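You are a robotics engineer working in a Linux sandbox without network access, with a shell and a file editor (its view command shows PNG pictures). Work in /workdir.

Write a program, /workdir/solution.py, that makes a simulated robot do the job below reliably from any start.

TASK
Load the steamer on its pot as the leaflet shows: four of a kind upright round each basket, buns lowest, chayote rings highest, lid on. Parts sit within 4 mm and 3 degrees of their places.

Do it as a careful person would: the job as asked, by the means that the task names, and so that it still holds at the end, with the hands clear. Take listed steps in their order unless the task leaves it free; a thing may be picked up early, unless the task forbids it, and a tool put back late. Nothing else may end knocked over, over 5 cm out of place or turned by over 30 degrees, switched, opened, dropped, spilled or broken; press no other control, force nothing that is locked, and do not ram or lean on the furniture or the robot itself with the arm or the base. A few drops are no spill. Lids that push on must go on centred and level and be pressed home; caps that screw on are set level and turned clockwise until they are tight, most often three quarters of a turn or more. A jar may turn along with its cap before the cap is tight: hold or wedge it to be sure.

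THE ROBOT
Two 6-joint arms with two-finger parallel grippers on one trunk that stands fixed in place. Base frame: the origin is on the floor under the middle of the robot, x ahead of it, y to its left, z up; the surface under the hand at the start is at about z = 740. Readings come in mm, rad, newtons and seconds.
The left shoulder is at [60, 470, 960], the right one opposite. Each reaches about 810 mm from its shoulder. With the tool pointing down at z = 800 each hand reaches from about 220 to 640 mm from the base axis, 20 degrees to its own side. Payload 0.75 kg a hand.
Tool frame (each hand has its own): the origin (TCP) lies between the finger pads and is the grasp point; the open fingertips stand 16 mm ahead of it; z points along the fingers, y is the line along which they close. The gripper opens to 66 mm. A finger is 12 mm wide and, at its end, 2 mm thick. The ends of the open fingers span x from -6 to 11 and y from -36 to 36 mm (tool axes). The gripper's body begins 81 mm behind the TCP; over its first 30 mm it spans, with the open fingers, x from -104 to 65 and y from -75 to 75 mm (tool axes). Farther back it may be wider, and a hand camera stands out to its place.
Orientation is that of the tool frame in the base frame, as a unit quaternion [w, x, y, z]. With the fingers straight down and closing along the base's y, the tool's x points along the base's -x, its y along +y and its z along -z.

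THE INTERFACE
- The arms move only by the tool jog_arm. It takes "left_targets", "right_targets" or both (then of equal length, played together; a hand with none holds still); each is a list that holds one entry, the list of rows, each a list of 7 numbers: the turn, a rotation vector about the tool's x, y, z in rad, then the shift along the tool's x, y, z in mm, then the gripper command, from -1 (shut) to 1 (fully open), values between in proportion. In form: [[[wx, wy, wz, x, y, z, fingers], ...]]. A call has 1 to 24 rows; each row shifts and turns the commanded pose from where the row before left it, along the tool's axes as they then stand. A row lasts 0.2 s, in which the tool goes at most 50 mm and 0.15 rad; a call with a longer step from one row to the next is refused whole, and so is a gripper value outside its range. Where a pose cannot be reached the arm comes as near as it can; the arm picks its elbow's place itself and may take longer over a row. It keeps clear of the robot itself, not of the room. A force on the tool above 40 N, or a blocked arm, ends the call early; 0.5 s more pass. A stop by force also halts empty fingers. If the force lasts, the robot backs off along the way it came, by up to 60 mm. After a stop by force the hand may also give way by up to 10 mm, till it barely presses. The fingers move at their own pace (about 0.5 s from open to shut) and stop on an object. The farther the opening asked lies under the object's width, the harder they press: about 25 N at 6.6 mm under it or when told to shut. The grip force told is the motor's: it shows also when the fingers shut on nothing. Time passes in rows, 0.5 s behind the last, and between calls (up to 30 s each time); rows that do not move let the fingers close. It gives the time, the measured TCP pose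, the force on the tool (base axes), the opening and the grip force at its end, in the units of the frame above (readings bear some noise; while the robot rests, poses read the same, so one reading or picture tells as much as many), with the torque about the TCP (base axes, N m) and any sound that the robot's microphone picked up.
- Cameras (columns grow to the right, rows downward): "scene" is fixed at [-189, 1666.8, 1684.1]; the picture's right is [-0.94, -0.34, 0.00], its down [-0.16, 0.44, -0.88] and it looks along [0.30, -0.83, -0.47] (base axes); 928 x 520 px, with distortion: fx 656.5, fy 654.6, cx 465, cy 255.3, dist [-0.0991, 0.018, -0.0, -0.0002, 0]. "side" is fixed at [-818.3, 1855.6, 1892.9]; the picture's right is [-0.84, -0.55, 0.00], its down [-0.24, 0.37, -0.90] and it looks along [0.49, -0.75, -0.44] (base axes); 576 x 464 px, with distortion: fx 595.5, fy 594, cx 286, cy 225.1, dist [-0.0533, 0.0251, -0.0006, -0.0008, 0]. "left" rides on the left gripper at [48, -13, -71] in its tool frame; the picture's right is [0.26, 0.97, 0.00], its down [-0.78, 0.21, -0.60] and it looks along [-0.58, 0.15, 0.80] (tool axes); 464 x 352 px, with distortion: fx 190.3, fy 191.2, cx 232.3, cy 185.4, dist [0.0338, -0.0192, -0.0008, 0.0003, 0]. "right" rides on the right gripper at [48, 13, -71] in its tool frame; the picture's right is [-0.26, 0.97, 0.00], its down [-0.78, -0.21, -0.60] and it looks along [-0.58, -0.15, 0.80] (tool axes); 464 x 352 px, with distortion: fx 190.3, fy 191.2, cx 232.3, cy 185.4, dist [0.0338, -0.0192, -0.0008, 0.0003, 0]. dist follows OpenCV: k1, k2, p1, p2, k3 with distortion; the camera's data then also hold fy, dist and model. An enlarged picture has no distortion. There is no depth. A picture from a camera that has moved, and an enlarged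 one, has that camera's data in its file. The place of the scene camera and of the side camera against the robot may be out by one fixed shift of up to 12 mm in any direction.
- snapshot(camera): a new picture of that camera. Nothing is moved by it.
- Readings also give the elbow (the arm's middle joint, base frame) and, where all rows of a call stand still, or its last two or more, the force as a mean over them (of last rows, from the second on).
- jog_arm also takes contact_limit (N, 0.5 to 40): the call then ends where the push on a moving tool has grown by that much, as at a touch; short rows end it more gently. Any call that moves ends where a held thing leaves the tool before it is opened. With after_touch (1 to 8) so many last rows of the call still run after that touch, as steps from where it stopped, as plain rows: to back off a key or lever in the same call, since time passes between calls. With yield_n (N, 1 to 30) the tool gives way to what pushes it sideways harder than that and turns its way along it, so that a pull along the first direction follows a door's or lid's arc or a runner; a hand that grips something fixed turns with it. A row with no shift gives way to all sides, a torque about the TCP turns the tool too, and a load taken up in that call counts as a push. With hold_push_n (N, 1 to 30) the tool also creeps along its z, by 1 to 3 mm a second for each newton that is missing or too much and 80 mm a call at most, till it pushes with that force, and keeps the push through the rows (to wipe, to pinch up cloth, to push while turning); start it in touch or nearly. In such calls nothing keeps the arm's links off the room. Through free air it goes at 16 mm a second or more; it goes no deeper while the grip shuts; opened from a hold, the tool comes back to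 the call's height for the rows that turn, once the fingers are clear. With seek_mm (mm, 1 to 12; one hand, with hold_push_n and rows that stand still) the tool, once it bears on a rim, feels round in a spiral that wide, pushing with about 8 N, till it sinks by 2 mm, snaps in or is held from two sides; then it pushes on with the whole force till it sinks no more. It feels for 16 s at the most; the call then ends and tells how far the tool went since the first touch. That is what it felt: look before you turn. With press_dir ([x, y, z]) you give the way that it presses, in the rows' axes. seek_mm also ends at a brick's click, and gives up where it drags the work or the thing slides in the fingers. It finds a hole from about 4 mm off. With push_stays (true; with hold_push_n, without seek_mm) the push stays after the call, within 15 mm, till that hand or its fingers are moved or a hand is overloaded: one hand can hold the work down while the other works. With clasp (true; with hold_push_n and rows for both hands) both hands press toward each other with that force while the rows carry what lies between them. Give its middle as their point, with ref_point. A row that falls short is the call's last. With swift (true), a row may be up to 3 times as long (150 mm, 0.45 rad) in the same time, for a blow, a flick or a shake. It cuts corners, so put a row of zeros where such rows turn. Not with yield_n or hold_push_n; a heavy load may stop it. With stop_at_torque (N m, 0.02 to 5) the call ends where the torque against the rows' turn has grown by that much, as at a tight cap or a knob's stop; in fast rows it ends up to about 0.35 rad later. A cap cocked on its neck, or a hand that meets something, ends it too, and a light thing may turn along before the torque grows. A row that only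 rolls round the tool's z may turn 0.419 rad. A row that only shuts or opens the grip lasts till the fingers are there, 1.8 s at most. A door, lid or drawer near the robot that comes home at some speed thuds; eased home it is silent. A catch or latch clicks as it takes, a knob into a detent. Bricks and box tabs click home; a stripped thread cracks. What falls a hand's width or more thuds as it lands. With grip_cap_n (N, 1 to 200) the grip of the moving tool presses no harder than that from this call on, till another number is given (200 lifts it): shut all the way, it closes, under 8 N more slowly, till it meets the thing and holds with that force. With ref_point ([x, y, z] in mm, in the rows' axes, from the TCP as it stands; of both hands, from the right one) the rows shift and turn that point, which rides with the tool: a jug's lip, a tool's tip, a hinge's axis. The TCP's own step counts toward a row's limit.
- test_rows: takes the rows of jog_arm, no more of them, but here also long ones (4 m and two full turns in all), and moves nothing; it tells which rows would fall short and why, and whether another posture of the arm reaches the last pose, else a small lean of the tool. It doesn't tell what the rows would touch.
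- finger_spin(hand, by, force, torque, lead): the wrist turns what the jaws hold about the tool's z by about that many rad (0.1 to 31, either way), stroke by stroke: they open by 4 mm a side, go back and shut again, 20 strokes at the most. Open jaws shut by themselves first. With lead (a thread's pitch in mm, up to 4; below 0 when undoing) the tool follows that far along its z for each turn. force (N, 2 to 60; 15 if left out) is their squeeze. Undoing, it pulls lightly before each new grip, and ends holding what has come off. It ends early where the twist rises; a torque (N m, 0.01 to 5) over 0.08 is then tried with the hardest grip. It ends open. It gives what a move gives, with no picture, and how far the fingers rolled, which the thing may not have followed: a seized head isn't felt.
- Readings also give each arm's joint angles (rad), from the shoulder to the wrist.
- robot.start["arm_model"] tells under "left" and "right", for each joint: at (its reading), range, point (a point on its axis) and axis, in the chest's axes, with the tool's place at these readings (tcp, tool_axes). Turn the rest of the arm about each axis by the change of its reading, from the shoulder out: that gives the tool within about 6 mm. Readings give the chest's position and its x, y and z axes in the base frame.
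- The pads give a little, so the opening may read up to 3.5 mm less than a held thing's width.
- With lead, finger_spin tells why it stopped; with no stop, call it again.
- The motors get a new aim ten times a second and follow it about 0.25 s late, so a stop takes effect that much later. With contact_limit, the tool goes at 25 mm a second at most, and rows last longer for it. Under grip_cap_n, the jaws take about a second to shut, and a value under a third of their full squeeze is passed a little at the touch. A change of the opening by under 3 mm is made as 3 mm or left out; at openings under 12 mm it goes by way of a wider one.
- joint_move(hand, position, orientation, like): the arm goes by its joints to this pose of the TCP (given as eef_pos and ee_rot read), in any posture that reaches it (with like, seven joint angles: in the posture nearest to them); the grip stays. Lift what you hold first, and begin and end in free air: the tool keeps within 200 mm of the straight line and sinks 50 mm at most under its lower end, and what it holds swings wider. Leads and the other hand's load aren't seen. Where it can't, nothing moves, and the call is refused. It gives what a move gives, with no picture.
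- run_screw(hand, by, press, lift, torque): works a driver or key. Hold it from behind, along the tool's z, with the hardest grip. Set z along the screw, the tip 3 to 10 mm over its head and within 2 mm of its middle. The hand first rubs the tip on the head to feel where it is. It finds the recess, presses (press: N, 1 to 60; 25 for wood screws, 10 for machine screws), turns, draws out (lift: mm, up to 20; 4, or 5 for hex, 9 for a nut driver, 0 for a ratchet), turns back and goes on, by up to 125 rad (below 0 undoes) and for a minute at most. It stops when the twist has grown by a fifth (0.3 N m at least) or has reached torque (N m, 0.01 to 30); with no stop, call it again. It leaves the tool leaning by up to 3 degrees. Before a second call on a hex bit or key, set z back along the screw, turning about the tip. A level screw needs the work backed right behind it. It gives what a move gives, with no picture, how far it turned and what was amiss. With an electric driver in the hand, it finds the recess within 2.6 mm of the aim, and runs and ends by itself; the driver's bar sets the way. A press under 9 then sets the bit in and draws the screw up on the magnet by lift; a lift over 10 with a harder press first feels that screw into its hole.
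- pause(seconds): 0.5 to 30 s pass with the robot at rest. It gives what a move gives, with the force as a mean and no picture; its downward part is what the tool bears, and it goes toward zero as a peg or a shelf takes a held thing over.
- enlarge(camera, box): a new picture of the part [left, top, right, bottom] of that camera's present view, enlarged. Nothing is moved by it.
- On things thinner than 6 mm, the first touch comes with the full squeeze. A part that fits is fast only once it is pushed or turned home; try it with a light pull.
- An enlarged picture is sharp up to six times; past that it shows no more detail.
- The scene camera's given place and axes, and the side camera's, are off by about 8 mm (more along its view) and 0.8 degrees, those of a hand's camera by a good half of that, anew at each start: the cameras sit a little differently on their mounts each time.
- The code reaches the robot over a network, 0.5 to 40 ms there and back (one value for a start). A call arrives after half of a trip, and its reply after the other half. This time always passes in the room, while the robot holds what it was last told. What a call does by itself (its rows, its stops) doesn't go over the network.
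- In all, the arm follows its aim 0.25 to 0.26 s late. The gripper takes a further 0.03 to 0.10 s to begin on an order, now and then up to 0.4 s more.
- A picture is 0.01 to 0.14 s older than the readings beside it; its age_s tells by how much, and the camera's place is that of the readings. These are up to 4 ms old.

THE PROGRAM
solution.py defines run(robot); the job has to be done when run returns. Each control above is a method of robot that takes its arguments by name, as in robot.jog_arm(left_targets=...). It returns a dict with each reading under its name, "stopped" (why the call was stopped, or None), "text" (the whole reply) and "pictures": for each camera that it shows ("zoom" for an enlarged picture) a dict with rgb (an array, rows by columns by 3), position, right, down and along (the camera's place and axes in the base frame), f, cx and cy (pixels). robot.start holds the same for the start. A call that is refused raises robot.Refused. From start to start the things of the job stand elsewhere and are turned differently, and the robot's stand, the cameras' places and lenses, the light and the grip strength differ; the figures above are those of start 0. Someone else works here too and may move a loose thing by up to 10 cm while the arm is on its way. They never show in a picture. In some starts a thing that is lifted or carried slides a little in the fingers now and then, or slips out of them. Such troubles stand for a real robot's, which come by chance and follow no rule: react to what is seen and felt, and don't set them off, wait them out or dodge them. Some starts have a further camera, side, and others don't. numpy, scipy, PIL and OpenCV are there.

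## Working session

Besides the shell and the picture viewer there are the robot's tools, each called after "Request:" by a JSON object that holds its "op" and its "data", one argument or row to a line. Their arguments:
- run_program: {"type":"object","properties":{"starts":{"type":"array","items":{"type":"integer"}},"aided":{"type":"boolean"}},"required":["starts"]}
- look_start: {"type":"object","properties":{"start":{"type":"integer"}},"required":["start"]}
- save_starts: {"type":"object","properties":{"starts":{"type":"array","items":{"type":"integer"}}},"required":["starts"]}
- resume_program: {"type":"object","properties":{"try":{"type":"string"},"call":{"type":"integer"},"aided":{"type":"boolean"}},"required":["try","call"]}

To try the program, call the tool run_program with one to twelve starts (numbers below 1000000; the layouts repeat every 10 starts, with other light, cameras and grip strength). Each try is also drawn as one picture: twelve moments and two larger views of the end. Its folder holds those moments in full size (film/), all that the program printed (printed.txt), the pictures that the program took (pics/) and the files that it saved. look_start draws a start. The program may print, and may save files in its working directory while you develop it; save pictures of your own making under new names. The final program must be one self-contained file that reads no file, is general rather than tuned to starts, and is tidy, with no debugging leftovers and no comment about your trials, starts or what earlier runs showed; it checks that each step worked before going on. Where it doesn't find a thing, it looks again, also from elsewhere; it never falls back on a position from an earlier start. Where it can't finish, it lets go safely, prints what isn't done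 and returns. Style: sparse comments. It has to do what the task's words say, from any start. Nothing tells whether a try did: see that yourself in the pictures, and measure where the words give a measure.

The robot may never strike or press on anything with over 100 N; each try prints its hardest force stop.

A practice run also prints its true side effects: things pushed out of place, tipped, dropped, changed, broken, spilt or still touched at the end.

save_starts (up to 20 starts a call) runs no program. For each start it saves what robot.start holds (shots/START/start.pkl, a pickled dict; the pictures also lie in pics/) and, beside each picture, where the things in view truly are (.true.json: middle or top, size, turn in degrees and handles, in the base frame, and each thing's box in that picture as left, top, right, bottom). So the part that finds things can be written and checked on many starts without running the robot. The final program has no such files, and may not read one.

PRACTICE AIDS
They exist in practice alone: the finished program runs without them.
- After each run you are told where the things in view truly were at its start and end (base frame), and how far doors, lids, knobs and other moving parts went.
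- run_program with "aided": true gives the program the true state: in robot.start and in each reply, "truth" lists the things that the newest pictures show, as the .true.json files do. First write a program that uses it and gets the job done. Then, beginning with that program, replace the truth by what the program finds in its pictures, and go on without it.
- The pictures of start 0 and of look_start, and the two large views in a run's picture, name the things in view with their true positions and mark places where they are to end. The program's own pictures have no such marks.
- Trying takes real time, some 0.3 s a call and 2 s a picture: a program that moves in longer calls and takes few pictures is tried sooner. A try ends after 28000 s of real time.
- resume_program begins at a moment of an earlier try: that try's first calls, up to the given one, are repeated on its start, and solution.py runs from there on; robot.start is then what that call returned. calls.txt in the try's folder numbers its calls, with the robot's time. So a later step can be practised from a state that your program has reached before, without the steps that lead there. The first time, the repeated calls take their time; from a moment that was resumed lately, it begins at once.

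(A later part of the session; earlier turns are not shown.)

Request:
{"op": "run_program", "data": {
  "starts": [100,113,121,122,123,124,125,126,127,128,129,130],
  "aided": true
}}

```text
start 100: the program ran to its end; ended at 1255 s after 724 calls; force stops 0; side effects: none; picture: runs/023_start100/film.png
truly, at the start (base frame, mm): small steamer pot middle [466.0, 77.0, 775.0], turned -11.0 degrees; small bamboo basket middle [334.0, 336.0, 778.0], turned -91.0 degrees; white bun middle [497.0, -170.0, 765.0], turned -8.0 degrees; white bun middle [281.0, -222.0, 765.0], turned 173.0 degrees; white bun middle [612.0, -219.0, 755.0], turned 43.0 degrees; white bun middle [439.0, -378.0, 765.0], turned 111.0 degrees; small bamboo basket middle [500.0, 333.0, 778.0], turned -66.0 degrees; yellow pork dumpling middle [570.0, -282.0, 766.0], turned 102.0 degrees; yellow pork dumpling middle [488.0, -292.0, 766.0], turned 87.0 degrees; yellow pork dumpling middle [351.0, -378.0, 766.0], turned 96.0 degrees; yellow pork dumpling middle [536.0, -364.0, 766.0], turned -62.0 degrees; small bamboo basket middle [336.0, 502.0, 778.0], turned -41.0 degrees; stuffed chayote ring middle [464.0, -73.0, 763.0], turned 30.0 degrees; stuffed chayote ring middle [284.0, -98.0, 763.0], turned -69.0 degrees; stuffed chayote ring middle [343.0, -181.0, 763.0], turned -39.0 degrees; stuffed chayote ring middle [278.0, -407.0, 758.0], turned 35.0 degrees
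truly, at the end (base frame, mm): small steamer pot middle [466.0, 77.0, 775.0], turned -11.0 degrees; small bamboo basket middle [465.0, 78.0, 830.0], turned -12.0 degrees; white bun middle [446.0, 107.0, 829.0], turned -68.0 degrees; white bun middle [487.0, 47.0, 829.0], turned -180.0 degrees; white bun middle [497.0, 98.0, 829.0], turned 83.0 degrees; white bun middle [435.0, 58.0, 829.0], turned 144.0 degrees; small bamboo basket middle [464.0, 77.0, 878.0], turned 169.0 degrees; yellow pork dumpling middle [484.0, 46.0, 878.0], turned 102.0 degrees; yellow pork dumpling middle [495.0, 98.0, 878.0], turned -66.0 degrees; yellow pork dumpling middle [444.0, 108.0, 878.0], turned 42.0 degrees; yellow pork dumpling middle [434.0, 56.0, 878.0], turned -28.0 degrees; small bamboo basket middle [465.0, 77.0, 926.0], turned -11.0 degrees; stuffed chayote ring middle [436.0, 56.0, 923.0], turned 99.0 degrees; stuffed chayote ring middle [496.0, 97.0, 923.0], turned 80.0 degrees; stuffed chayote ring middle [485.0, 48.0, 923.0], turned -28.0 degrees; stuffed chayote ring middle [445.0, 107.0, 923.0], turned 59.0 degrees
The steamer is loaded.

start 113: the program ran to its end; ended at 1229 s after 720 calls; force stops 0; side effects: none; picture: runs/023_start113/film.png
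truly, at the start (base frame, mm): small steamer pot middle [554.0, 122.0, 775.0], turned -88.0 degrees; small bamboo basket middle [441.0, 363.0, 778.0], turned -93.0 degrees; white bun middle [430.0, -171.0, 765.0], turned 2.0 degrees; white bun middle [494.0, -362.0, 755.0], turned 121.0 degrees; white bun middle [381.0, -310.0, 765.0], turned -86.0 degrees; white bun middle [437.0, -60.0, 765.0], turned 100.0 degrees; small bamboo basket middle [607.0, 355.0, 778.0], turned -68.0 degrees; yellow pork dumpling middle [334.0, -154.0, 755.0], turned -93.0 degrees; yellow pork dumpling middle [675.0, -93.0, 766.0], turned 75.0 degrees; yellow pork dumpling middle [574.0, -257.0, 766.0], turned 137.0 degrees; yellow pork dumpling middle [397.0, -1.0, 756.0], turned -97.0 degrees; small bamboo basket middle [438.0, 597.0, 778.0], turned 177.0 degrees; stuffed chayote ring middle [511.0, -282.0, 763.0], turned -133.0 degrees; stuffed chayote ring middle [528.0, -182.0, 763.0], turned -102.0 degrees; stuffed chayote ring middle [686.0, -199.0, 763.0], turned 76.0 degrees; stuffed chayote ring middle [644.0, -301.0, 763.0], turned 155.0 degrees
truly, at the end (base frame, mm): small steamer pot middle [554.0, 122.0, 775.0], turned -88.0 degrees; small bamboo basket middle [554.0, 122.0, 830.0], turned -87.0 degrees; white bun middle [529.0, 94.0, 829.0], turned -140.0 degrees; white bun middle [528.0, 146.0, 829.0], turned 60.0 degrees; white bun middle [580.0, 150.0, 829.0], turned 136.0 degrees; white bun middle [582.0, 96.0, 829.0], turned 119.0 degrees; small bamboo basket middle [553.0, 122.0, 878.0], turned -87.0 degrees; yellow pork dumpling middle [578.0, 150.0, 878.0], turned -166.0 degrees; yellow pork dumpling middle [528.0, 95.0, 878.0], turned 36.0 degrees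; yellow pork dumpling middle [527.0, 147.0, 878.0], turned 142.0 degrees; yellow pork dumpling middle [580.0, 98.0, 878.0], turned -59.0 degrees; small bamboo basket middle [553.0, 122.0, 926.0], turned -87.0 degrees; stuffed chayote ring middle [580.0, 149.0, 923.0], turned 172.0 degrees; stuffed chayote ring middle [525.0, 148.0, 923.0], turned 77.0 degrees; stuffed chayote ring middle [581.0, 98.0, 923.0], turned 90.0 degrees; stuffed chayote ring middle [529.0, 94.0, 923.0], turned -164.0 degrees
T 218 a bun is not where it was
The steamer is loaded.

start 121: the program ran to its end; ended at 1286 s after 743 calls; force stops 0; side effects: none; picture: runs/023_start121/film.png
truly, at the start (base frame, mm): small steamer pot middle [481.0, 23.0, 775.0], turned -91.0 degrees; small bamboo basket middle [341.0, 272.0, 778.0], turned -95.0 degrees; white bun middle [285.0, -293.0, 765.0], turned 163.0 degrees; white bun middle [329.0, -111.0, 765.0], turned -103.0 degrees; white bun middle [367.0, -305.0, 765.0], turned -165.0 degrees; white bun middle [374.0, -429.0, 765.0], turned 20.0 degrees; small bamboo basket middle [506.0, 259.0, 778.0], turned -70.0 degrees; yellow pork dumpling middle [580.0, -348.0, 766.0], turned 34.0 degrees; yellow pork dumpling middle [447.0, -401.0, 766.0], turned 78.0 degrees; yellow pork dumpling middle [566.0, -262.0, 766.0], turned -92.0 degrees; yellow pork dumpling middle [512.0, -226.0, 766.0], turned -78.0 degrees; small bamboo basket middle [354.0, 437.0, 778.0], turned -45.0 degrees; stuffed chayote ring middle [417.0, -164.0, 763.0], turned -110.0 degrees; stuffed chayote ring middle [342.0, -367.0, 763.0], turned 104.0 degrees; stuffed chayote ring middle [260.0, -379.0, 759.0], turned 135.0 degrees; stuffed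 chayote ring middle [558.0, -148.0, 763.0], turned 55.0 degrees
truly, at the end (base frame, mm): small steamer pot middle [481.0, 23.0, 775.0], turned -91.0 degrees; small bamboo basket middle [481.0, 23.0, 830.0], turned 90.0 degrees; white bun middle [507.0, 49.0, 829.0], turned -54.0 degrees; white bun middle [507.0, -4.0, 829.0], turned -67.0 degrees; white bun middle [454.0, -4.0, 829.0], turned -135.0 degrees; white bun middle [455.0, 48.0, 829.0], turned -25.0 degrees; small bamboo basket middle [481.0, 23.0, 878.0], turned 92.0 degrees; yellow pork dumpling middle [456.0, 48.0, 878.0], turned 30.0 degrees; yellow pork dumpling middle [509.0, 50.0, 878.0], turned 97.0 degrees; yellow pork dumpling middle [454.0, -2.0, 878.0], turned -21.0 degrees; yellow pork dumpling middle [507.0, -3.0, 878.0], turned 67.0 degrees; small bamboo basket middle [479.0, 22.0, 926.0], turned 89.0 degrees; stuffed chayote ring middle [454.0, 50.0, 923.0], turned -111.0 degrees; stuffed chayote ring middle [506.0, -4.0, 923.0], turned -145.0 degrees; stuffed chayote ring middle [453.0, -3.0, 923.0], turned 68.0 degrees; stuffed chayote ring middle [505.0, 49.0, 923.0], turned 56.0 degrees
The steamer is loaded.

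start 122: the program ran to its end; ended at 1289 s after 737 calls; force stops 0; side effects: none; picture: runs/023_start122/film.png
truly, at the start (base frame, mm): small steamer pot middle [508.0, 93.0, 775.0], turned -107.0 degrees; small bamboo basket middle [380.0, 347.0, 778.0], turned -93.0 degrees; white bun middle [430.0, -93.0, 765.0], turned -92.0 degrees; white bun middle [331.0, -317.0, 765.0], turned 137.0 degrees; white bun middle [627.0, -210.0, 765.0], turned 148.0 degrees; white bun middle [365.0, -392.0, 759.0], turned -112.0 degrees; small bamboo basket middle [546.0, 339.0, 778.0], turned -68.0 degrees; yellow pork dumpling middle [335.0, -255.0, 766.0], turned 37.0 degrees; yellow pork dumpling middle [457.0, -365.0, 766.0], turned 83.0 degrees; yellow pork dumpling middle [431.0, -218.0, 766.0], turned 102.0 degrees; yellow pork dumpling middle [541.0, -198.0, 766.0], turned 34.0 degrees; small bamboo basket middle [347.0, 514.0, 778.0], turned 86.0 degrees; stuffed chayote ring middle [652.0, -288.0, 758.0], turned -57.0 degrees; stuffed chayote ring middle [324.0, -189.0, 763.0], turned 45.0 degrees; stuffed chayote ring middle [551.0, -336.0, 763.0], turned 97.0 degrees; stuffed chayote ring middle [483.0, -91.0, 763.0], turned 79.0 degrees
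truly, at the end (base frame, mm): small steamer pot middle [508.0, 93.0, 775.0], turned -107.0 degrees; small bamboo basket middle [508.0, 94.0, 830.0], turned 73.0 degrees; white bun middle [525.0, 61.0, 829.0], turned -103.0 degrees; white bun middle [541.0, 112.0, 829.0], turned -132.0 degrees; white bun middle [490.0, 126.0, 829.0], turned -46.0 degrees; white bun middle [474.0, 77.0, 829.0], turned 170.0 degrees; small bamboo basket middle [507.0, 94.0, 878.0], turned -107.0 degrees; yellow pork dumpling middle [539.0, 112.0, 878.0], turned -150.0 degrees; yellow pork dumpling middle [490.0, 126.0, 878.0], turned 17.0 degrees; yellow pork dumpling middle [525.0, 61.0, 878.0], turned -150.0 degrees; yellow pork dumpling middle [474.0, 77.0, 878.0], turned 78.0 degrees; small bamboo basket middle [507.0, 94.0, 926.0], turned -107.0 degrees; stuffed chayote ring middle [490.0, 127.0, 923.0], turned -103.0 degrees; stuffed chayote ring middle [474.0, 77.0, 923.0], turned 94.0 degrees; stuffed chayote ring middle [524.0, 62.0, 923.0], turned -149.0 degrees; stuffed chayote ring middle [539.0, 112.0, 923.0], turned 136.0 degrees
T 167 a bun is not where it was
T 176 a bun is not where it was
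T 513 the left arm finds no free way
T 518 the left arm finds no free way
The steamer is loaded.

start 123: the program ran to its end; ended at 1314 s after 747 calls; force stops 0; side effects: none; picture: runs/023_start123/film.png
truly, at the start (base frame, mm): small steamer pot middle [554.0, 121.0, 775.0], turned -88.0 degrees; small bamboo basket middle [441.0, 363.0, 778.0], turned -93.0 degrees; white bun middle [430.0, -171.0, 765.0], turned 2.0 degrees; white bun middle [494.0, -362.0, 755.0], turned 121.0 degrees; white bun middle [381.0, -310.0, 765.0], turned -86.0 degrees; white bun middle [437.0, -60.0, 765.0], turned 100.0 degrees; small bamboo basket middle [607.0, 355.0, 778.0], turned -68.0 degrees; yellow pork dumpling middle [334.0, -154.0, 755.0], turned -93.0 degrees; yellow pork dumpling middle [675.0, -93.0, 766.0], turned 75.0 degrees; yellow pork dumpling middle [574.0, -257.0, 766.0], turned 137.0 degrees; yellow pork dumpling middle [397.0, -1.0, 756.0], turned -97.0 degrees; small bamboo basket middle [438.0, 597.0, 778.0], turned 177.0 degrees; stuffed chayote ring middle [511.0, -282.0, 763.0], turned -133.0 degrees; stuffed chayote ring middle [528.0, -182.0, 763.0], turned -102.0 degrees; stuffed chayote ring middle [686.0, -199.0, 763.0], turned 76.0 degrees; stuffed chayote ring middle [644.0, -301.0, 763.0], turned 155.0 degrees
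truly, at the end (base frame, mm): small steamer pot middle [554.0, 121.0, 775.0], turned -88.0 degrees; small bamboo basket middle [555.0, 122.0, 830.0], turned -87.0 degrees; white bun middle [528.0, 95.0, 829.0], turned 117.0 degrees; white bun middle [528.0, 146.0, 829.0], turned -142.0 degrees; white bun middle [579.0, 147.0, 829.0], turned -140.0 degrees; white bun middle [581.0, 96.0, 829.0], turned 28.0 degrees; small bamboo basket middle [553.0, 120.0, 878.0], turned -87.0 degrees; yellow pork dumpling middle [578.0, 149.0, 878.0], turned -170.0 degrees; yellow pork dumpling middle [529.0, 94.0, 878.0], turned 37.0 degrees; yellow pork dumpling middle [527.0, 146.0, 878.0], turned 130.0 degrees; yellow pork dumpling middle [580.0, 97.0, 878.0], turned -63.0 degrees; small bamboo basket middle [554.0, 120.0, 926.0], turned -88.0 degrees; stuffed chayote ring middle [530.0, 95.0, 923.0], turned -26.0 degrees; stuffed chayote ring middle [530.0, 145.0, 923.0], turned 78.0 degrees; stuffed chayote ring middle [582.0, 95.0, 923.0], turned -76.0 degrees; woven steamer lid middle [555.0, 119.0, 970.0], turned 2.0 degrees
T 106 a bun has been moved
T 249 the hand did not get down to a bun
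The steamer is loaded.

start 124: the program ran to its end; ended at 1220 s after 699 calls; force stops 0; side effects: none; picture: runs/023_start124/film.png
truly, at the start (base frame, mm): small steamer pot middle [481.0, 135.0, 775.0], turned 76.0 degrees; small bamboo basket middle [351.0, 384.0, 778.0], turned -92.0 degrees; white bun middle [292.0, -116.0, 765.0], turned 166.0 degrees; white bun middle [281.0, -46.0, 765.0], turned -158.0 degrees; white bun middle [323.0, -175.0, 765.0], turned 37.0 degrees; white bun middle [630.0, -95.0, 753.0], turned 115.0 degrees; small bamboo basket middle [517.0, 379.0, 778.0], turned -67.0 degrees; yellow pork dumpling middle [447.0, -21.0, 766.0], turned 92.0 degrees; yellow pork dumpling middle [284.0, -252.0, 766.0], turned 152.0 degrees; yellow pork dumpling middle [497.0, -375.0, 755.0], turned -174.0 degrees; yellow pork dumpling middle [523.0, -165.0, 766.0], turned 77.0 degrees; small bamboo basket middle [356.0, 550.0, 778.0], turned -42.0 degrees; stuffed chayote ring middle [420.0, -105.0, 763.0], turned 104.0 degrees; stuffed chayote ring middle [355.0, -291.0, 763.0], turned -93.0 degrees; stuffed chayote ring middle [610.0, -216.0, 753.0], turned 74.0 degrees; stuffed chayote ring middle [425.0, -176.0, 763.0], turned 172.0 degrees
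truly, at the end (base frame, mm): small steamer pot middle [481.0, 135.0, 775.0], turned 76.0 degrees; small bamboo basket middle [480.0, 135.0, 830.0], turned 76.0 degrees; white bun middle [511.0, 154.0, 829.0], turned -87.0 degrees; white bun middle [461.0, 166.0, 829.0], turned 121.0 degrees; white bun middle [500.0, 103.0, 829.0], turned 85.0 degrees; white bun middle [449.0, 115.0, 829.0], turned -13.0 degrees; small bamboo basket middle [480.0, 135.0, 878.0], turned 77.0 degrees; yellow pork dumpling middle [448.0, 115.0, 878.0], turned -15.0 degrees; yellow pork dumpling middle [513.0, 154.0, 878.0], turned 3.0 degrees; yellow pork dumpling middle [462.0, 165.0, 878.0], turned -79.0 degrees; yellow pork dumpling middle [501.0, 102.0, 878.0], turned 25.0 degrees; small bamboo basket middle [480.0, 135.0, 926.0], turned -104.0 degrees; stuffed chayote ring middle [498.0, 103.0, 923.0], turned 114.0 degrees; stuffed chayote ring middle [448.0, 116.0, 923.0], turned -63.0 degrees; stuffed chayote ring middle [461.0, 167.0, 923.0], turned 112.0 degrees; stuffed chayote ring middle [512.0, 155.0, 923.0], turned -33.0 degrees
T 318 a dumpling has been moved
The steamer is loaded.

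start 125: the program ran to its end; ended at 1434 s after 827 calls; force stops 0; side effects: none; picture: runs/023_start125/film.png
truly, at the start (base frame, mm): small steamer pot middle [493.0, 39.0, 775.0], turned -173.0 degrees; small bamboo basket middle [398.0, 280.0, 778.0], turned -91.0 degrees; white bun middle [507.0, -159.0, 765.0], turned -1.0 degrees; white bun middle [326.0, -461.0, 755.0], turned -33.0 degrees; white bun middle [623.0, -200.0, 765.0], turned 142.0 degrees; white bun middle [457.0, -429.0, 765.0], turned -151.0 degrees; small bamboo basket middle [564.0, 276.0, 778.0], turned -66.0 degrees; yellow pork dumpling middle [345.0, -343.0, 766.0], turned -171.0 degrees; yellow pork dumpling middle [466.0, -371.0, 766.0], turned 128.0 degrees; yellow pork dumpling middle [332.0, -76.0, 755.0], turned -10.0 degrees; yellow pork dumpling middle [324.0, -280.0, 766.0], turned -169.0 degrees; small bamboo basket middle [402.0, 446.0, 778.0], turned -41.0 degrees; stuffed chayote ring middle [675.0, -264.0, 757.0], turned 91.0 degrees; stuffed chayote ring middle [345.0, -163.0, 763.0], turned 108.0 degrees; stuffed chayote ring middle [617.0, -424.0, 763.0], turned 95.0 degrees; stuffed chayote ring middle [585.0, -307.0, 763.0], turned -19.0 degrees
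truly, at the end (base frame, mm): small steamer pot middle [413.0, 37.0, 775.0], turned -173.0 degrees; small bamboo basket middle [413.0, 38.0, 830.0], turned -174.0 degrees; white bun middle [443.0, 14.0, 829.0], turned -18.0 degrees; white bun middle [326.0, -461.0, 755.0], turned -33.0 degrees; white bun middle [559.0, 12.0, 755.0], turned -154.0 degrees; white bun middle [457.0, -429.0, 765.0], turned -151.0 degrees; small bamboo basket middle [564.0, 276.0, 778.0], turned -66.0 degrees; yellow pork dumpling middle [345.0, -343.0, 766.0], turned -171.0 degrees; yellow pork dumpling middle [466.0, -371.0, 766.0], turned 128.0 degrees; yellow pork dumpling middle [332.0, -76.0, 755.0], turned -10.0 degrees; yellow pork dumpling middle [324.0, -280.0, 766.0], turned -169.0 degrees; small bamboo basket middle [402.0, 446.0, 778.0], turned -41.0 degrees; stuffed chayote ring middle [675.0, -264.0, 757.0], turned 91.0 degrees; stuffed chayote ring middle [345.0, -163.0, 763.0], turned 108.0 degrees; stuffed chayote ring middle [617.0, -424.0, 763.0], turned 95.0 degrees; stuffed chayote ring middle [585.0, -307.0, 763.0], turned -19.0 degrees
T 783 the right arm was stopped in row 7 (right hand): the held thing left the tool; the command
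A bun has slipped out of the right hand.
T 794 no grip was found for a bun
T 797 no grip was found for a bun
T 801 no grip was found for a bun
T 805 no grip was found for a bun
T 809 no grip was found for a bun
T 813 no grip was found for a bun
T 820 no grip was found for a bun
T 826 no grip was found for a bun
Stopped because no grip was found for a bun. Not done: set four buns round it; put on the basket for the dumplings; set four dumplings round it; put on the basket for the chayotes; set four chayotes round it; put on the lid.

start 126: the program ran to its end; ended at 1002 s after 549 calls; force stops 0; side effects: none; picture: runs/023_start126/film.png
truly, at the start (base frame, mm): small steamer pot middle [542.0, -19.0, 775.0], turned -90.0 degrees; small bamboo basket middle [387.0, 203.0, 778.0], turned -88.0 degrees; white bun middle [650.0, -438.0, 765.0], turned 86.0 degrees; white bun middle [370.0, -254.0, 765.0], turned 1.0 degrees; white bun middle [488.0, -381.0, 765.0], turned -137.0 degrees; white bun middle [543.0, -474.0, 765.0], turned 61.0 degrees; small bamboo basket middle [553.0, 208.0, 778.0], turned -63.0 degrees; yellow pork dumpling middle [332.0, -142.0, 755.0], turned 6.0 degrees; yellow pork dumpling middle [551.0, -390.0, 766.0], turned -19.0 degrees; yellow pork dumpling middle [434.0, -219.0, 766.0], turned 30.0 degrees; yellow pork dumpling middle [615.0, -529.0, 755.0], turned -5.0 degrees; small bamboo basket middle [352.0, 378.0, 778.0], turned 88.0 degrees; stuffed chayote ring middle [627.0, -356.0, 763.0], turned 58.0 degrees; stuffed chayote ring middle [337.0, -469.0, 763.0], turned 26.0 degrees; stuffed chayote ring middle [520.0, -181.0, 763.0], turned 75.0 degrees; stuffed chayote ring middle [629.0,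 -214.0, 763.0], turned -159.0 degrees
truly, at the end (base frame, mm): small steamer pot middle [506.0, -40.0, 775.0], turned -93.0 degrees; small bamboo basket middle [505.0, -40.0, 830.0], turned 87.0 degrees; white bun middle [477.0, -64.0, 829.0], turned -72.0 degrees; white bun middle [533.0, -15.0, 829.0], turned -158.0 degrees; white bun middle [530.0, -68.0, 829.0], turned 29.0 degrees; white bun middle [480.0, -13.0, 829.0], turned -24.0 degrees; small bamboo basket middle [504.0, -39.0, 878.0], turned -93.0 degrees; yellow pork dumpling middle [532.0, -15.0, 878.0], turned -130.0 degrees; yellow pork dumpling middle [530.0, -67.0, 878.0], turned 100.0 degrees; yellow pork dumpling middle [479.0, -64.0, 878.0], turned 69.0 degrees; yellow pork dumpling middle [480.0, -13.0, 878.0], turned 66.0 degrees; small bamboo basket middle [504.0, -39.0, 926.0], turned -94.0 degrees; stuffed chayote ring middle [482.0, -11.0, 923.0], turned -138.0 degrees; stuffed chayote ring middle [530.0, -68.0, 923.0], turned -169.0 degrees; stuffed chayote ring middle [478.0, -63.0, 923.0], turned -35.0 degrees; stuffed chayote ring middle [533.0, -15.0, 923.0], turned -130.0 degrees
The steamer is loaded.

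start 127: the program ran to its end; ended at 1309 s after 742 calls; force stops 0; side effects: none; picture: runs/023_start127/film.png
truly, at the start (base frame, mm): small steamer pot middle [389.0, 103.0, 775.0], turned -6.0 degrees; small bamboo basket middle [351.0, 358.0, 778.0], turned -94.0 degrees; white bun middle [313.0, -24.0, 765.0], turned -179.0 degrees; white bun middle [586.0, -45.0, 765.0], turned -167.0 degrees; white bun middle [375.0, -389.0, 753.0], turned -63.0 degrees; white bun middle [254.0, -181.0, 755.0], turned -139.0 degrees; small bamboo basket middle [516.0, 345.0, 778.0], turned -69.0 degrees; yellow pork dumpling middle [367.0, -173.0, 766.0], turned 28.0 degrees; yellow pork dumpling middle [420.0, -81.0, 766.0], turned 126.0 degrees; yellow pork dumpling middle [633.0, -153.0, 755.0], turned 85.0 degrees; yellow pork dumpling middle [432.0, -326.0, 766.0], turned -92.0 degrees; small bamboo basket middle [363.0, 523.0, 778.0], turned -44.0 degrees; stuffed chayote ring middle [299.0, -108.0, 763.0], turned 33.0 degrees; stuffed chayote ring middle [234.0, -344.0, 757.0], turned -94.0 degrees; stuffed chayote ring middle [462.0, -216.0, 763.0], turned -20.0 degrees; stuffed chayote ring middle [571.0, -328.0, 763.0], turned -31.0 degrees
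truly, at the end (base frame, mm): small steamer pot middle [389.0, 103.0, 775.0], turned -6.0 degrees; small bamboo basket middle [389.0, 102.0, 830.0], turned -6.0 degrees; white bun middle [413.0, 73.0, 829.0], turned 129.0 degrees; white bun middle [360.0, 78.0, 829.0], turned -91.0 degrees; white bun middle [366.0, 131.0, 829.0], turned -41.0 degrees; white bun middle [418.0, 126.0, 829.0], turned 143.0 degrees; small bamboo basket middle [388.0, 103.0, 878.0], turned 174.0 degrees; yellow pork dumpling middle [417.0, 127.0, 878.0], turned 62.0 degrees; yellow pork dumpling middle [412.0, 73.0, 878.0], turned 112.0 degrees; yellow pork dumpling middle [360.0, 80.0, 878.0], turned 17.0 degrees; yellow pork dumpling middle [366.0, 132.0, 878.0], turned 78.0 degrees; small bamboo basket middle [388.0, 103.0, 926.0], turned 174.0 degrees; stuffed chayote ring middle [413.0, 74.0, 923.0], turned 73.0 degrees; stuffed chayote ring middle [365.0, 131.0, 923.0], turned -180.0 degrees; stuffed chayote ring middle [417.0, 127.0, 923.0], turned 70.0 degrees; stuffed chayote ring middle [360.0, 80.0, 923.0], turned -125.0 degrees
T 214 a bun is not where it was
The steamer is loaded.

start 128: the program ran to its end; ended at 1487 s after 800 calls; force stops 0; side effects: none; picture: runs/023_start128/film.png
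truly, at the start (base frame, mm): small steamer pot middle [474.0, 22.0, 775.0], turned -3.0 degrees; small bamboo basket middle [397.0, 238.0, 778.0], turned -96.0 degrees; white bun middle [494.0, -510.0, 755.0], turned 111.0 degrees; white bun middle [405.0, -328.0, 765.0], turned 174.0 degrees; white bun middle [339.0, -359.0, 765.0], turned -155.0 degrees; white bun middle [482.0, -395.0, 765.0], turned -47.0 degrees; small bamboo basket middle [562.0, 219.0, 778.0], turned -71.0 degrees; yellow pork dumpling middle [627.0, -246.0, 766.0], turned -131.0 degrees; yellow pork dumpling middle [562.0, -346.0, 766.0], turned -10.0 degrees; yellow pork dumpling middle [546.0, -529.0, 755.0], turned 176.0 degrees; yellow pork dumpling middle [305.0, -226.0, 756.0], turned -75.0 degrees; small bamboo basket middle [415.0, 403.0, 778.0], turned -46.0 degrees; stuffed chayote ring middle [614.0, -178.0, 763.0], turned -172.0 degrees; stuffed chayote ring middle [518.0, -232.0, 763.0], turned -179.0 degrees; stuffed chayote ring middle [308.0, -419.0, 759.0], turned -160.0 degrees; stuffed chayote ring middle [323.0, -503.0, 759.0], turned -162.0 degrees
truly, at the end (base frame, mm): small steamer pot middle [474.0, 22.0, 775.0], turned -3.0 degrees; small bamboo basket middle [473.0, 22.0, 830.0], turned 176.0 degrees; white bun middle [449.0, 49.0, 829.0], turned -15.0 degrees; white bun middle [498.0, -5.0, 829.0], turned -46.0 degrees; white bun middle [502.0, 46.0, 829.0], turned 33.0 degrees; white bun middle [445.0, -3.0, 829.0], turned -26.0 degrees; small bamboo basket middle [473.0, 22.0, 878.0], turned 176.0 degrees; yellow pork dumpling middle [499.0, 46.0, 878.0], turned -109.0 degrees; yellow pork dumpling middle [445.0, -3.0, 878.0], turned 96.0 degrees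; yellow pork dumpling middle [498.0, -4.0, 878.0], turned -25.0 degrees; yellow pork dumpling middle [449.0, 49.0, 878.0], turned 141.0 degrees; small bamboo basket middle [474.0, 21.0, 926.0], turned -4.0 degrees; stuffed chayote ring middle [499.0, -6.0, 923.0], turned 137.0 degrees; stuffed chayote ring middle [449.0, 48.0, 923.0], turned -41.0 degrees; stuffed chayote ring middle [447.0, -3.0, 923.0], turned -74.0 degrees; stuffed chayote ring middle [502.0, 46.0, 923.0], turned -52.0 degrees
The steamer is loaded.

start 129: the program ran to its end; ended at 1334 s after 712 calls; force stops 0; side effects: none; picture: runs/023_start129/film.png
truly, at the start (base frame, mm): small steamer pot middle [481.0, -34.0, 775.0], turned 9.0 degrees; small bamboo basket middle [381.0, 214.0, 778.0], turned -93.0 degrees; white bun middle [292.0, -443.0, 759.0], turned 94.0 degrees; white bun middle [505.0, -493.0, 765.0], turned 9.0 degrees; white bun middle [402.0, -239.0, 765.0], turned 96.0 degrees; white bun middle [402.0, -483.0, 765.0], turned 174.0 degrees; small bamboo basket middle [547.0, 206.0, 778.0], turned -68.0 degrees; yellow pork dumpling middle [638.0, -251.0, 766.0], turned -70.0 degrees; yellow pork dumpling middle [668.0, -442.0, 755.0], turned -88.0 degrees; yellow pork dumpling middle [341.0, -503.0, 756.0], turned 160.0 degrees; yellow pork dumpling middle [489.0, -411.0, 766.0], turned -168.0 degrees; small bamboo basket middle [356.0, 455.0, 775.0], turned 3.0 degrees; stuffed chayote ring middle [652.0, -312.0, 759.0], turned 108.0 degrees; stuffed chayote ring middle [553.0, -261.0, 763.0], turned -93.0 degrees; stuffed chayote ring middle [419.0, -342.0, 763.0], turned -103.0 degrees; stuffed chayote ring middle [589.0, -495.0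, 763.0], turned -177.0 degrees
truly, at the end (base frame, mm): small steamer pot middle [481.0, -34.0, 775.0], turned 9.0 degrees; small bamboo basket middle [480.0, -35.0, 830.0], turned -171.0 degrees; white bun middle [508.0, -56.0, 829.0], turned -45.0 degrees; white bun middle [449.0, -13.0, 829.0], turned -37.0 degrees; white bun middle [502.0, -3.0, 829.0], turned -37.0 degrees; white bun middle [458.0, -65.0, 829.0], turned -163.0 degrees; small bamboo basket middle [480.0, -34.0, 878.0], turned 9.0 degrees; yellow pork dumpling middle [501.0, -4.0, 878.0], turned 28.0 degrees; yellow pork dumpling middle [457.0, -66.0, 878.0], turned 130.0 degrees; yellow pork dumpling middle [450.0, -11.0, 878.0], turned 90.0 degrees; yellow pork dumpling middle [510.0, -56.0, 878.0], turned 13.0 degrees; small bamboo basket middle [480.0, -34.0, 926.0], turned -171.0 degrees; stuffed chayote ring middle [450.0, -12.0, 923.0], turned 178.0 degrees; stuffed chayote ring middle [502.0, -3.0, 923.0], turned 15.0 degrees; stuffed chayote ring middle [458.0, -63.0, 923.0], turned -47.0 degrees; stuffed chayote ring middle [510.0, -56.0, 923.0], turned -67.0 degrees
T 190 the right arm was stopped in row 7 (right hand): the held thing left the tool; the command
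A bun has slipped out of the right hand.
T 205 a bun is not where it was
T 354 the left arm was stopped in row 8 (left hand): the held thing left the tool; the commanded
A basket has slipped out of the left hand.
The steamer is loaded.

start 130: the program ran to its end; ended at 1259 s after 732 calls; force stops 0; side effects: none; picture: runs/023_start130/film.png
truly, at the start (base frame, mm): small steamer pot middle [466.0, 77.0, 775.0], turned -11.0 degrees; small bamboo basket middle [334.0, 336.0, 778.0], turned -91.0 degrees; white bun middle [497.0, -170.0, 765.0], turned -8.0 degrees; white bun middle [281.0, -222.0, 765.0], turned 173.0 degrees; white bun middle [612.0, -219.0, 755.0], turned 43.0 degrees; white bun middle [439.0, -378.0, 765.0], turned 111.0 degrees; small bamboo basket middle [500.0, 333.0, 778.0], turned -66.0 degrees; yellow pork dumpling middle [570.0, -282.0, 766.0], turned 102.0 degrees; yellow pork dumpling middle [488.0, -292.0, 766.0], turned 87.0 degrees; yellow pork dumpling middle [351.0, -378.0, 766.0], turned 96.0 degrees; yellow pork dumpling middle [536.0, -364.0, 766.0], turned -62.0 degrees; small bamboo basket middle [336.0, 502.0, 778.0], turned -41.0 degrees; stuffed chayote ring middle [464.0, -73.0, 763.0], turned 30.0 degrees; stuffed chayote ring middle [284.0, -98.0, 763.0], turned -69.0 degrees; stuffed chayote ring middle [343.0, -181.0, 763.0], turned -39.0 degrees; stuffed chayote ring middle [278.0, -407.0, 758.0], turned 35.0 degrees
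truly, at the end (base frame, mm): small steamer pot middle [466.0, 77.0, 775.0], turned -11.0 degrees; small bamboo basket middle [465.0, 78.0, 830.0], turned -12.0 degrees; white bun middle [486.0, 47.0, 829.0], turned -94.0 degrees; white bun middle [434.0, 57.0, 829.0], turned 137.0 degrees; white bun middle [496.0, 97.0, 829.0], turned -39.0 degrees; small bamboo basket middle [465.0, 78.0, 878.0], turned 169.0 degrees; yellow pork dumpling middle [486.0, 47.0, 878.0], turned 90.0 degrees; yellow pork dumpling middle [496.0, 99.0, 878.0], turned -53.0 degrees; yellow pork dumpling middle [434.0, 57.0, 878.0], turned -28.0 degrees; small bamboo basket middle [465.0, 77.0, 926.0], turned -11.0 degrees; stuffed chayote ring middle [435.0, 56.0, 923.0], turned 104.0 degrees; stuffed chayote ring middle [497.0, 97.0, 923.0], turned 80.0 degrees; stuffed chayote ring middle [486.0, 48.0, 923.0], turned -33.0 degrees; stuffed chayote ring middle [445.0, 108.0, 923.0], turned 56.0 degrees; woven steamer lid middle [467.0, 79.0, 970.0], turned -101.0 degrees; blue board middle [418.0, 418.0, 745.0], turned -91.0 degrees
The steamer is loaded.
```

```bash
cd /workdir && python3 dev/ev.py '023_*' | cut -c1-220; python3 dev/show.py 023_start125 90 330 | cut -c1-230 | head -80
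```

```text
023_start100 B1 true [-1  1] -1 bel [-0.7  0.5] +0.2 | B2 true [-2  0] +0 bel [-2.  -0.5] -0.1 | B3 true [-1  0] +0 bel [-0.9 -0.8] +0.2 | B4 true ? +0 bel [0.3 1.2] -0.1
      food 0.4 1.0 1.7 0.7 1.7 1.3 1.4 2.7 1.0 0.7 0.7 2.4
023_start113 B1 true [0 0] +1 bel [0.6 0.2] +0.1 | B2 true [-1  0] +1 bel [-1.2 -0.3] +0.6 | B3 true [-1  0] +1 bel [-1.4 -1.3] +0.3 | B4 true ? +0 bel [-1.  -2.4] -0.1
      food 1.2 1.2 1.6 1.0 1.6 1.6 0.2 0.8 1.2 0.8 2.1 1.0
023_start121 B1 true [0 0] +1 bel [ 0.1 -0.3] -0.1 | B2 true [0 0] +3 bel [0.5 0.4] -0.0 | B3 true [-2 -1] +0 bel [-1.7 -1.3] -0.1 | B4 true ? +0 bel [-1.2 -1.6] -0.3
      food 0.5 0.7 1.6 1.4 0.7 1.9 1.8 0.8 0.8 2.6 1.4 1.4
023_start122 B1 true [0 1] +0 bel [0.4 0.3] +0.2 | B2 true [-1  1] +0 bel [-0.3  0.3] -0.0 | B3 true [-1  1] +0 bel [-0.2 -0.3] -0.3 | B4 true ? +0 bel [-1.2  0.2] +0.3
      food 0.8 1.7 0.7 1.9 0.8 2.3 0.7 1.9 2.2 2.3 1.5 1.9
023_start123 B1 true [1 1] +1 bel [1.  0.8] +0.1 | B2 true [-1 -1] +1 bel [-1.1 -1. ] +0.2 | B3 true [ 0 -1] +0 bel [-0.8 -1.8] +0.8 | B4 true ? +0 bel [ 0.2 -2.3] +0.0
      food 0.2 1.1 1.1 1.3 1.6 1.6 0.2 0.2 1.2 0.8 3.3 1.6
023_start124 B1 true [-1  0] +0 bel [-0.7 -0.2] -0.1 | B2 true [-1  0] +1 bel [-0.8 -0.6] +0.2 | B3 true [-1  0] +0 bel [-0.7 -0.2] +0.1 | B4 true ? +0 bel [1.  0.7] -0.2
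      food 1.2 1.0 0.3 1.7 1.7 1.6 1.6 0.3 1.0 1.3 2.1 1.2
023_start125 B1 true [0 1] -1 bel [0.6 1. ] +0.0
      food 0.9 0.9
023_start126 B1 true [-1  0] +0 bel [-0.9 -0.2] -0.2 | B2 true [-2  1] +0 bel [-1.2  0.1] +0.0 | B3 true [-2  1] -1 bel [-0.9 -0.1] +0.1 | B4 true ? +0 bel [0.2 1.4] +0.1
      food 0.9 0.6 1.3 1.7 0.9 1.5 1.3 0.9 0.9 0.6 1.7 1.8
023_start127 B1 true [ 0 -1] +0 bel [-0.3 -0.3] +0.1 | B2 true [-1  0] +0 bel [-0.6  0.2] +0.3 | B3 true [-1  0] +0 bel [-0.6  0.5] -0.1 | B4 true [-10  14] +0 bel [-0.2  0.1] -0.1
      food 0.4 0.8 1.7 1.4 1.0 0.4 0.4 1.3 1.0 1.0 0.4 0.8
023_start128 B1 true [-1  0] -1 bel [-1.   0.6] -0.2 | B2 true [-1  0] -1 bel [-1.   0.2] -0.6 | B3 true [ 0 -1] -1 bel [ 0.7 -0.6] +0.4 | B4 true ? +0 bel [-0.3 -1.4] -0.2
      food 0.9 0.6 1.5 0.9 2.6 0.6 1.5 1.7 0.9 1.5 0.6 0.6
023_start129 B1 true [-1 -1] +0 bel [-0.6 -0.3] -0.0 | B2 true [-1  0] +0 bel [-0.4 -0.1] -0.1 | B3 true [-1  0] +0 bel [-0.  -0.7] +0.2 | B4 true ? +0 bel [-1.1 -0.1] -0.3
      food 1.3 2.2 1.6 2.9 1.7 1.6 3.1 1.0 1.3 1.1 1.6 1.0
023_start130 B1 true [-1  1] -1 bel [-0.7  1.2] -0.1 | B2 true [-1  1] +0 bel [-1.2  0.9] -0.1 | B3 true [-1  0] +0 bel [-0.9  0. ] -0.0 | B4 true ? +0 bel [0.7 1.7] -0.2
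      food 1.0 0.8 1.5 1.0 1.5 0.4 1.5 1.0 0.8 0.4 0.4 1.8
94 watch bas[404.2  33.7 871.2] y6.1 t2.2 bas[403.8  33.5 871.3] y6.1 t2.0 pot[404.6  36.1 809.6] y6.3 t0.0
94 over [-0.88 -0.61 13.68] [-0.49 -0.01 -0.19]
97 step [ 0.47 -0.24  0.31] [1.90, -2.10, 0.20]
98 step [-0.35 -1.26  0.48] [1.60, -1.30, 1.20]
99 watch bas[404.3  35.6 861.1] y6.2 t1.9 bas[404.5  35.7 861. ] y6.2 t2.0 pot[404.6  36.1 809.6] y6.3 t0.0
99 in [0.68 1.41 3.42] [-0.61 -0.91 -0.09] 2.04
102 watch bas[404.5  35.7 861. ] y6.2 t2.0 bas[405.2  37.1 856.9] y6.3 t0.2 pot[404.6  36.1 809.6] y6.3 t0.0
102 done basket [ 0.65  0.97 -0.72] 0.21 0.02
105 examine right bun[ 499.6 -163.   762. ] y0.0 t0.0 bun[ 497.6 -160.9  763.9] y0.0 t0.0
106 aside right bun[ 497.6 -160.9  763.9] y0.0 t0.0 [560.35  -0.04 740.  ] 2.58 [40. 40.  0.]
108 hover right bun[ 497.6 -160.9  763.9] y0.0 t0.0 bun[ 497.8 -159.4  763.9] y0.0 t0.0
117 down [ 3.15 -0.04 -4.16]
118 shut bun 30.40
122 hand bun[559.9   0.2 798. ] y75.3 t0.4 bun[559.2  -1.9 795.5] y0.0 t0.4 [3.27 0.11 0.52]
132 examine left bun[561.5   0.8 754.8] y0.0 t0.0 bun[562.    4.6 754.7] y0.0 t0.0
133 aside right bun[562.    4.6 754.7] y0.0 t0.0 [560.35  -0.04 740.  ] 1.54 [45. 45.  0.]
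136 hover right bun[562.    4.6 754.7] y0.0 t0.0 bun[561.7   2.9 754.8] y0.0 t0.0
139 down [-0.01  0.68  0.47]
140 shut bun 26.70
143 hand bun[559.9   0.8 805.5] y1.8 t1.0 bun[560.    1.2 805.7] y0.0 t1.0 [-0.38  0.06  0.17]
151 examine left bun[560.6  -0.4 754.8] y0.0 t0.0 bun[561.2   0.4 754.6] y0.0 t0.0
152 direct right bun[561.2   0.4 754.6] y0.0 t0.0 3 [-1.42, False, -0.61, 0.00]
156 hover right bun[561.2   0.4 754.6] y0.0 t0.0 bun[561.    0.9 754.5] y0.0 t0.0
159 down [-0.4  -0.12 -0.2 ]
160 shut bun 28.70
166 hand bun[432.7  13.5 880.2] y-88.7 t1.2 bun[432.9  13.5 880.3] y0.0 t1.2 [ 0.25 -0.06  0.03]
166 rim [0.24 0.21 1.82]
170 slot right 3 [-0.25  0.06 -0.24] [ 0.25 -0.06  1.04]
173 left bun[432.2  11.6 829.9] y0.0 t0.0 False [-1.72 -1.8   0.11]
173 direct left bun[432.2  11.6 829.9] y0.0 t0.0 3 [8.90, True, -0.26, 2.50]
179 hover left bun[432.2  11.6 829.9] y0.0 t0.0 bun[431.9  11.  829.9] y0.0 t0.0
182 down [ 0.31 -0.24 -0.19]
183 shut bun 30.40
186 hand bun[434.1  13.3 879.7] y0.5 t1.3 None None
186 rim [-0.28 -0.79 -1.18]
188 slot left 3 [-0.6  -0.02 -0.94] [0.6  0.02 1.74]
191 left bun[434.5  12.8 828.8] y0.0 t0.0 False [0.79 0.39 0.01]
193 examine right bun[ 616.  -203.1  763. ] y0.0 t0.0 bun[ 613.2 -202.1  763.9] y0.0 t0.0
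194 aside right bun[ 613.2 -202.1  763.9] y0.0 t0.0 [560.35  -0.04 740.  ] 2.56 [40. 40.  0.]
196 hover right bun[ 613.2 -202.1  763.9] y0.0 t0.0 bun[ 613.4 -201.3  764. ] y0.0 t0.0
205 down [ 4.07 -0.64 -0.77]
206 shut bun 30.40
212 hand bun[562.1   4.7 807.6] y73.4 t0.6 bun[562.1   5.  808.1] y-0.0 t0.6 [-0.58  0.07 -0.11]
220 examine left bun[560.1  -0.6 754.8] y0.0 t0.0 bun[560.    1.5 754.9] y0.0 t0.0
221 aside right bun[560.    1.5 754.9] y0.0 t0.0 [560.35  -0.04 740.  ] 2.64 [45. 45.  0.]
224 hover right bun[560.    1.5 754.9] y0.0 t0.0 bun[559.5  -0.4 754.9] y0.0 t0.0
227 down [-0.89  0.36 -0.05]
228 shut bun 27.70
232 hand bun[560.2   0.6 805.7] y4.0 t2.6 bun[560.4   1.3 806.5] y0.0 t2.6 [-1.06 -0.01  0.01]
241 examine left bun[561.   -0.3 754.8] y0.0 t0.0 bun[561.3   1.8 755.4] y0.0 t0.0
242 aside right bun[561.3   1.8 755.4] y0.0 t0.0 [560.35  -0.04 740.  ] 3.13 [45. 45.  0.]
245 hover right bun[561.3   1.8 755.4] y0.0 t0.0 bun[560.4  -0.9 755.3] y0.0 t0.0
248 down [0.06 0.01 0.33]
249 shut bun 27.70
252 hand bun[559.6   0.4 805.8] y2.4 t1.1 bun[559.7   0.9 806.2] y0.0 t1.1 [-0.63  0.01 -0.01]
261 examine left bun[560.5  -0.4 754.8] y0.0 t0.0 bun[560.4   3.3 755.4] y0.0 t0.0
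262 aside right bun[560.4   3.3 755.4] y0.0 t0.0 [560.35  -0.04 740.  ] 2.98 [45. 45.  0.]
265 hover right bun[560.4   3.3 755.4] y0.0 t0.0 bun[559.8   0.9 755.2] y0.0 t0.0
268 down [-0.81  0.16 -1.1 ]
269 shut bun 30.70
273 hand bun[560.    1.9 807. ] y1.5 t0.3 bun[560.    1.6 806.9] y0.0 t0.3 [ 0.29 -0.04 -0.15]
281 examine left bun[561.3  -0.5 754.8] y0.0 t0.0 bun[561.2   2.5 755.4] y0.0 t0.0
282 aside right bun[561.2   2.5 755.4] y0.0 t0.0 [560.35  -0.04 740.  ] 3.00 [45. 45.  0.]
285 hover right bun[561.2   2.5 755.4] y0.0 t0.0 bun[560.1   0.  755.2] y0.0 t0.0
289 down [1.24 0.54 1.71]
290 shut bun 30.40
293 hand bun[560.3   1.2 809.9] y2.2 t0.9 bun[560.4   1.6 810.3] y0.0 t0.9 [-0.59 -0.02 -0.  ]
300 examine left bun[563.1  -0.8 754.8] y0.0 t0.0 bun[564.7   2.5 754.3] y-0.3 t9.1
302 examine left bun[564.7   2.5 754.3] y-0.3 t9.1 bun[564.9   2.4 754.3] y-0.3 t9.1
303 aside right bun[564.9   2.4 754.3] y0.0 t0.0 [560.35  -0.04 740.  ] 2.00 [40. 40.  0.]
306 hover right bun[564.9   2.4 754.3] y0.0 t0.0 bun[563.9   1.2 754.5] y0.0 t0.0
309 down [ 0.53 -0.23  0.32]
310 shut bun 28.40
314 hand bun[560.5   2.  807. ] y6.9 t1.4 bun[560.7   2.5 807.6] y0.0 t1.4 [-0.79 -0.06 -0.14]
322 examine left bun[560.   -0.8 754.8] y0.0 t0.0 bun[560.2   0.5 755. ] y0.0 t0.0
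323 aside right bun[560.2   0.5 755. ] y0.0 t0.0 [560.35  -0.04 740.  ] 2.92 [45. 45.  0.]
327 hover right bun[560.2   0.5 755. ] y0.0 t0.0 bun[559.2  -1.3 754.9] y0.0 t0.0
330 down [ 1.27 -0.26  0.77]
```

```bash
cd /workdir && cat dev/cook.py; python3 dev/show.py 023_start125 770 830 | cut -c1-200 | head -40; python3 dev/show.py 023_start122 505 530 | cut -c1-200
```

```text
exec(open('/workdir/dev/show.py').read().split("if __name__")[0])
class Done(Exception): pass
def cook(run,level=1):
    f='/tmp/cook_%s.pkl'%run;d=spy(run);w=[n for n in d['notes'] if n[1]=='world'][0]
    class Rb: start=d['start']
    s=Cook(Rb);s.log=lambda *a:print(*[fmt(x) for x in a])
    for a in s.arms: a.model=cal_of(d,a.side)
    s.stack=[T(x) for x in w[2]];s.loose=[T(x) for x in w[3]];s.unexplored=[]
    s.leaflet=Post(at_height(s.stack[0].at+[330,0,0],1000),150)
    if not os.path.exists(f):
        vs=[view_at(d,n,(s.left if d['log'][n][1]['camera']=='left' else s.right).model) for n in range(1,w[0]) if d['log'][n][0]=='snapshot']
        s.map_table(vs);pickle.dump((s.ground,s.room,s.front),open(f,'wb'))
    s.ground,s.room,s.front=pickle.load(open(f,'rb'))
    for i in range(level): s.stack.append(Thing('basket',s.stack[-1].at+48*UP,s.stack[0].axes))
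    return s
770 examine left bun[560.7   0.7 754.8] y0.0 t0.0 bun[564.1   1.3 754.3] y0.0 t0.0
771 aside right bun[564.1   1.3 754.3] y0.0 t0.0 [560.35  -0.04 740.  ] 2.01 [40. 40.  0.]
774 hover right bun[564.1   1.3 754.3] y0.0 t0.0 bun[563.6   0.9 754.3] y0.0 t0.0
777 down [-1.19  0.36 -0.88]
778 shut bun 28.10
782 hand bun[560.1   0.7 805.7] y5.8 t0.5 bun[560.2   1.5 806.2] y0.0 t0.5 [-0.92  0.05  0.12]
783 T 783 the right arm was stopped in row 7 (right hand): the held thing left the tool; the command
791 examine left bun[566.4  -1.8 764.8] y5.5 t0.0 bun[548.6  12.9 755. ] y3.4 t27.2
793 examine left bun[548.6  12.9 755. ] y3.4 t27.2 bun[551.3  11.3 753.9] y-0.1 t6.0
794 T 794 no grip was found for a bun
796 examine left bun[551.3  11.3 753.9] y0.0 t0.0 bun[551.1  10.3 753.3] y0.0 t0.0
797 T 797 no grip was found for a bun
800 examine left bun[551.1  10.3 753.3] y0.0 t0.0 bun[551.2  10.5 753.6] y0.0 t0.0
801 T 801 no grip was found for a bun
804 examine left bun[551.2  10.5 753.6] y0.0 t0.0 bun[551.5  10.8 753.6] y0.0 t0.0
805 T 805 no grip was found for a bun
808 examine left bun[551.5  10.8 753.6] y0.0 t0.0 bun[551.1  10.7 754. ] y0.0 t0.0
809 T 809 no grip was found for a bun
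812 examine left bun[551.1  10.7 754. ] y0.0 t0.0 bun[551.1  10.4 754.1] y0.0 t0.0
813 T 813 no grip was found for a bun
817 examine left bun[551.1  10.4 754.1] y0.0 t0.0 bun[551.8  10.6 753.4] y-0.3 t8.7
819 examine left bun[551.8  10.6 753.4] y-0.3 t8.7 bun[551.5  11.1 754.1] y-0.3 t8.7
820 T 820 no grip was found for a bun
823 examine left bun[551.5  11.1 754.1] y0.0 t0.0 bun[551.7  10.1 752.7] y-0.4 t9.7
825 examine left bun[551.7  10.1 752.7] y-0.4 t9.7 bun[551.5  10.3 753.2] y-0.4 t9.7
826 T 826 no grip was found for a bun
507 watch bas[505.   86.6 957.6] y-107.7 t2.5 bas[504.4  88.6 953.7] y-107.9 t0.4 bas[504.3  89.1 905.6] y-107.6 t0.0
507 done basket [-0.18 -0.28  0.06] 0.39 -0.35
511 examine right cha[478.2 -96.3 762.5] y0.0 t0.0 cha[478.5 -97.7 763.6] y0.0 t0.0
512 direct left cha[478.5 -97.7 763.6] y0.0 t0.0 3 [2.96, False, 0.70, 0.00]
513 T 513 the left arm finds no free way
515 examine right cha[478.5 -97.7 763.6] y0.0 t0.0 cha[477.3 -97.8 763.9] y0.0 t0.0
516 direct left cha[477.3 -97.8 763.9] y0.0 t0.0 3 [3.01, False, 0.70, 0.00]
518 T 518 the left arm finds no free way
520 examine right cha[477.3 -97.8 763.9] y0.0 t0.0 cha[477.6 -98.7 764.7] y0.0 t0.0
521 aside right cha[477.6 -98.7 764.7] y0.0 t0.0 [328.37  -0.66 740.  ] 7.98 [0. 0. 0.]
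523 hover right cha[477.6 -98.7 764.7] y0.0 t0.0 cha[478.8 -97.3 764.7] y0.0 t0.0
526 down [1.02 0.31 0.4 ]
527 shut chayote 33.10
```

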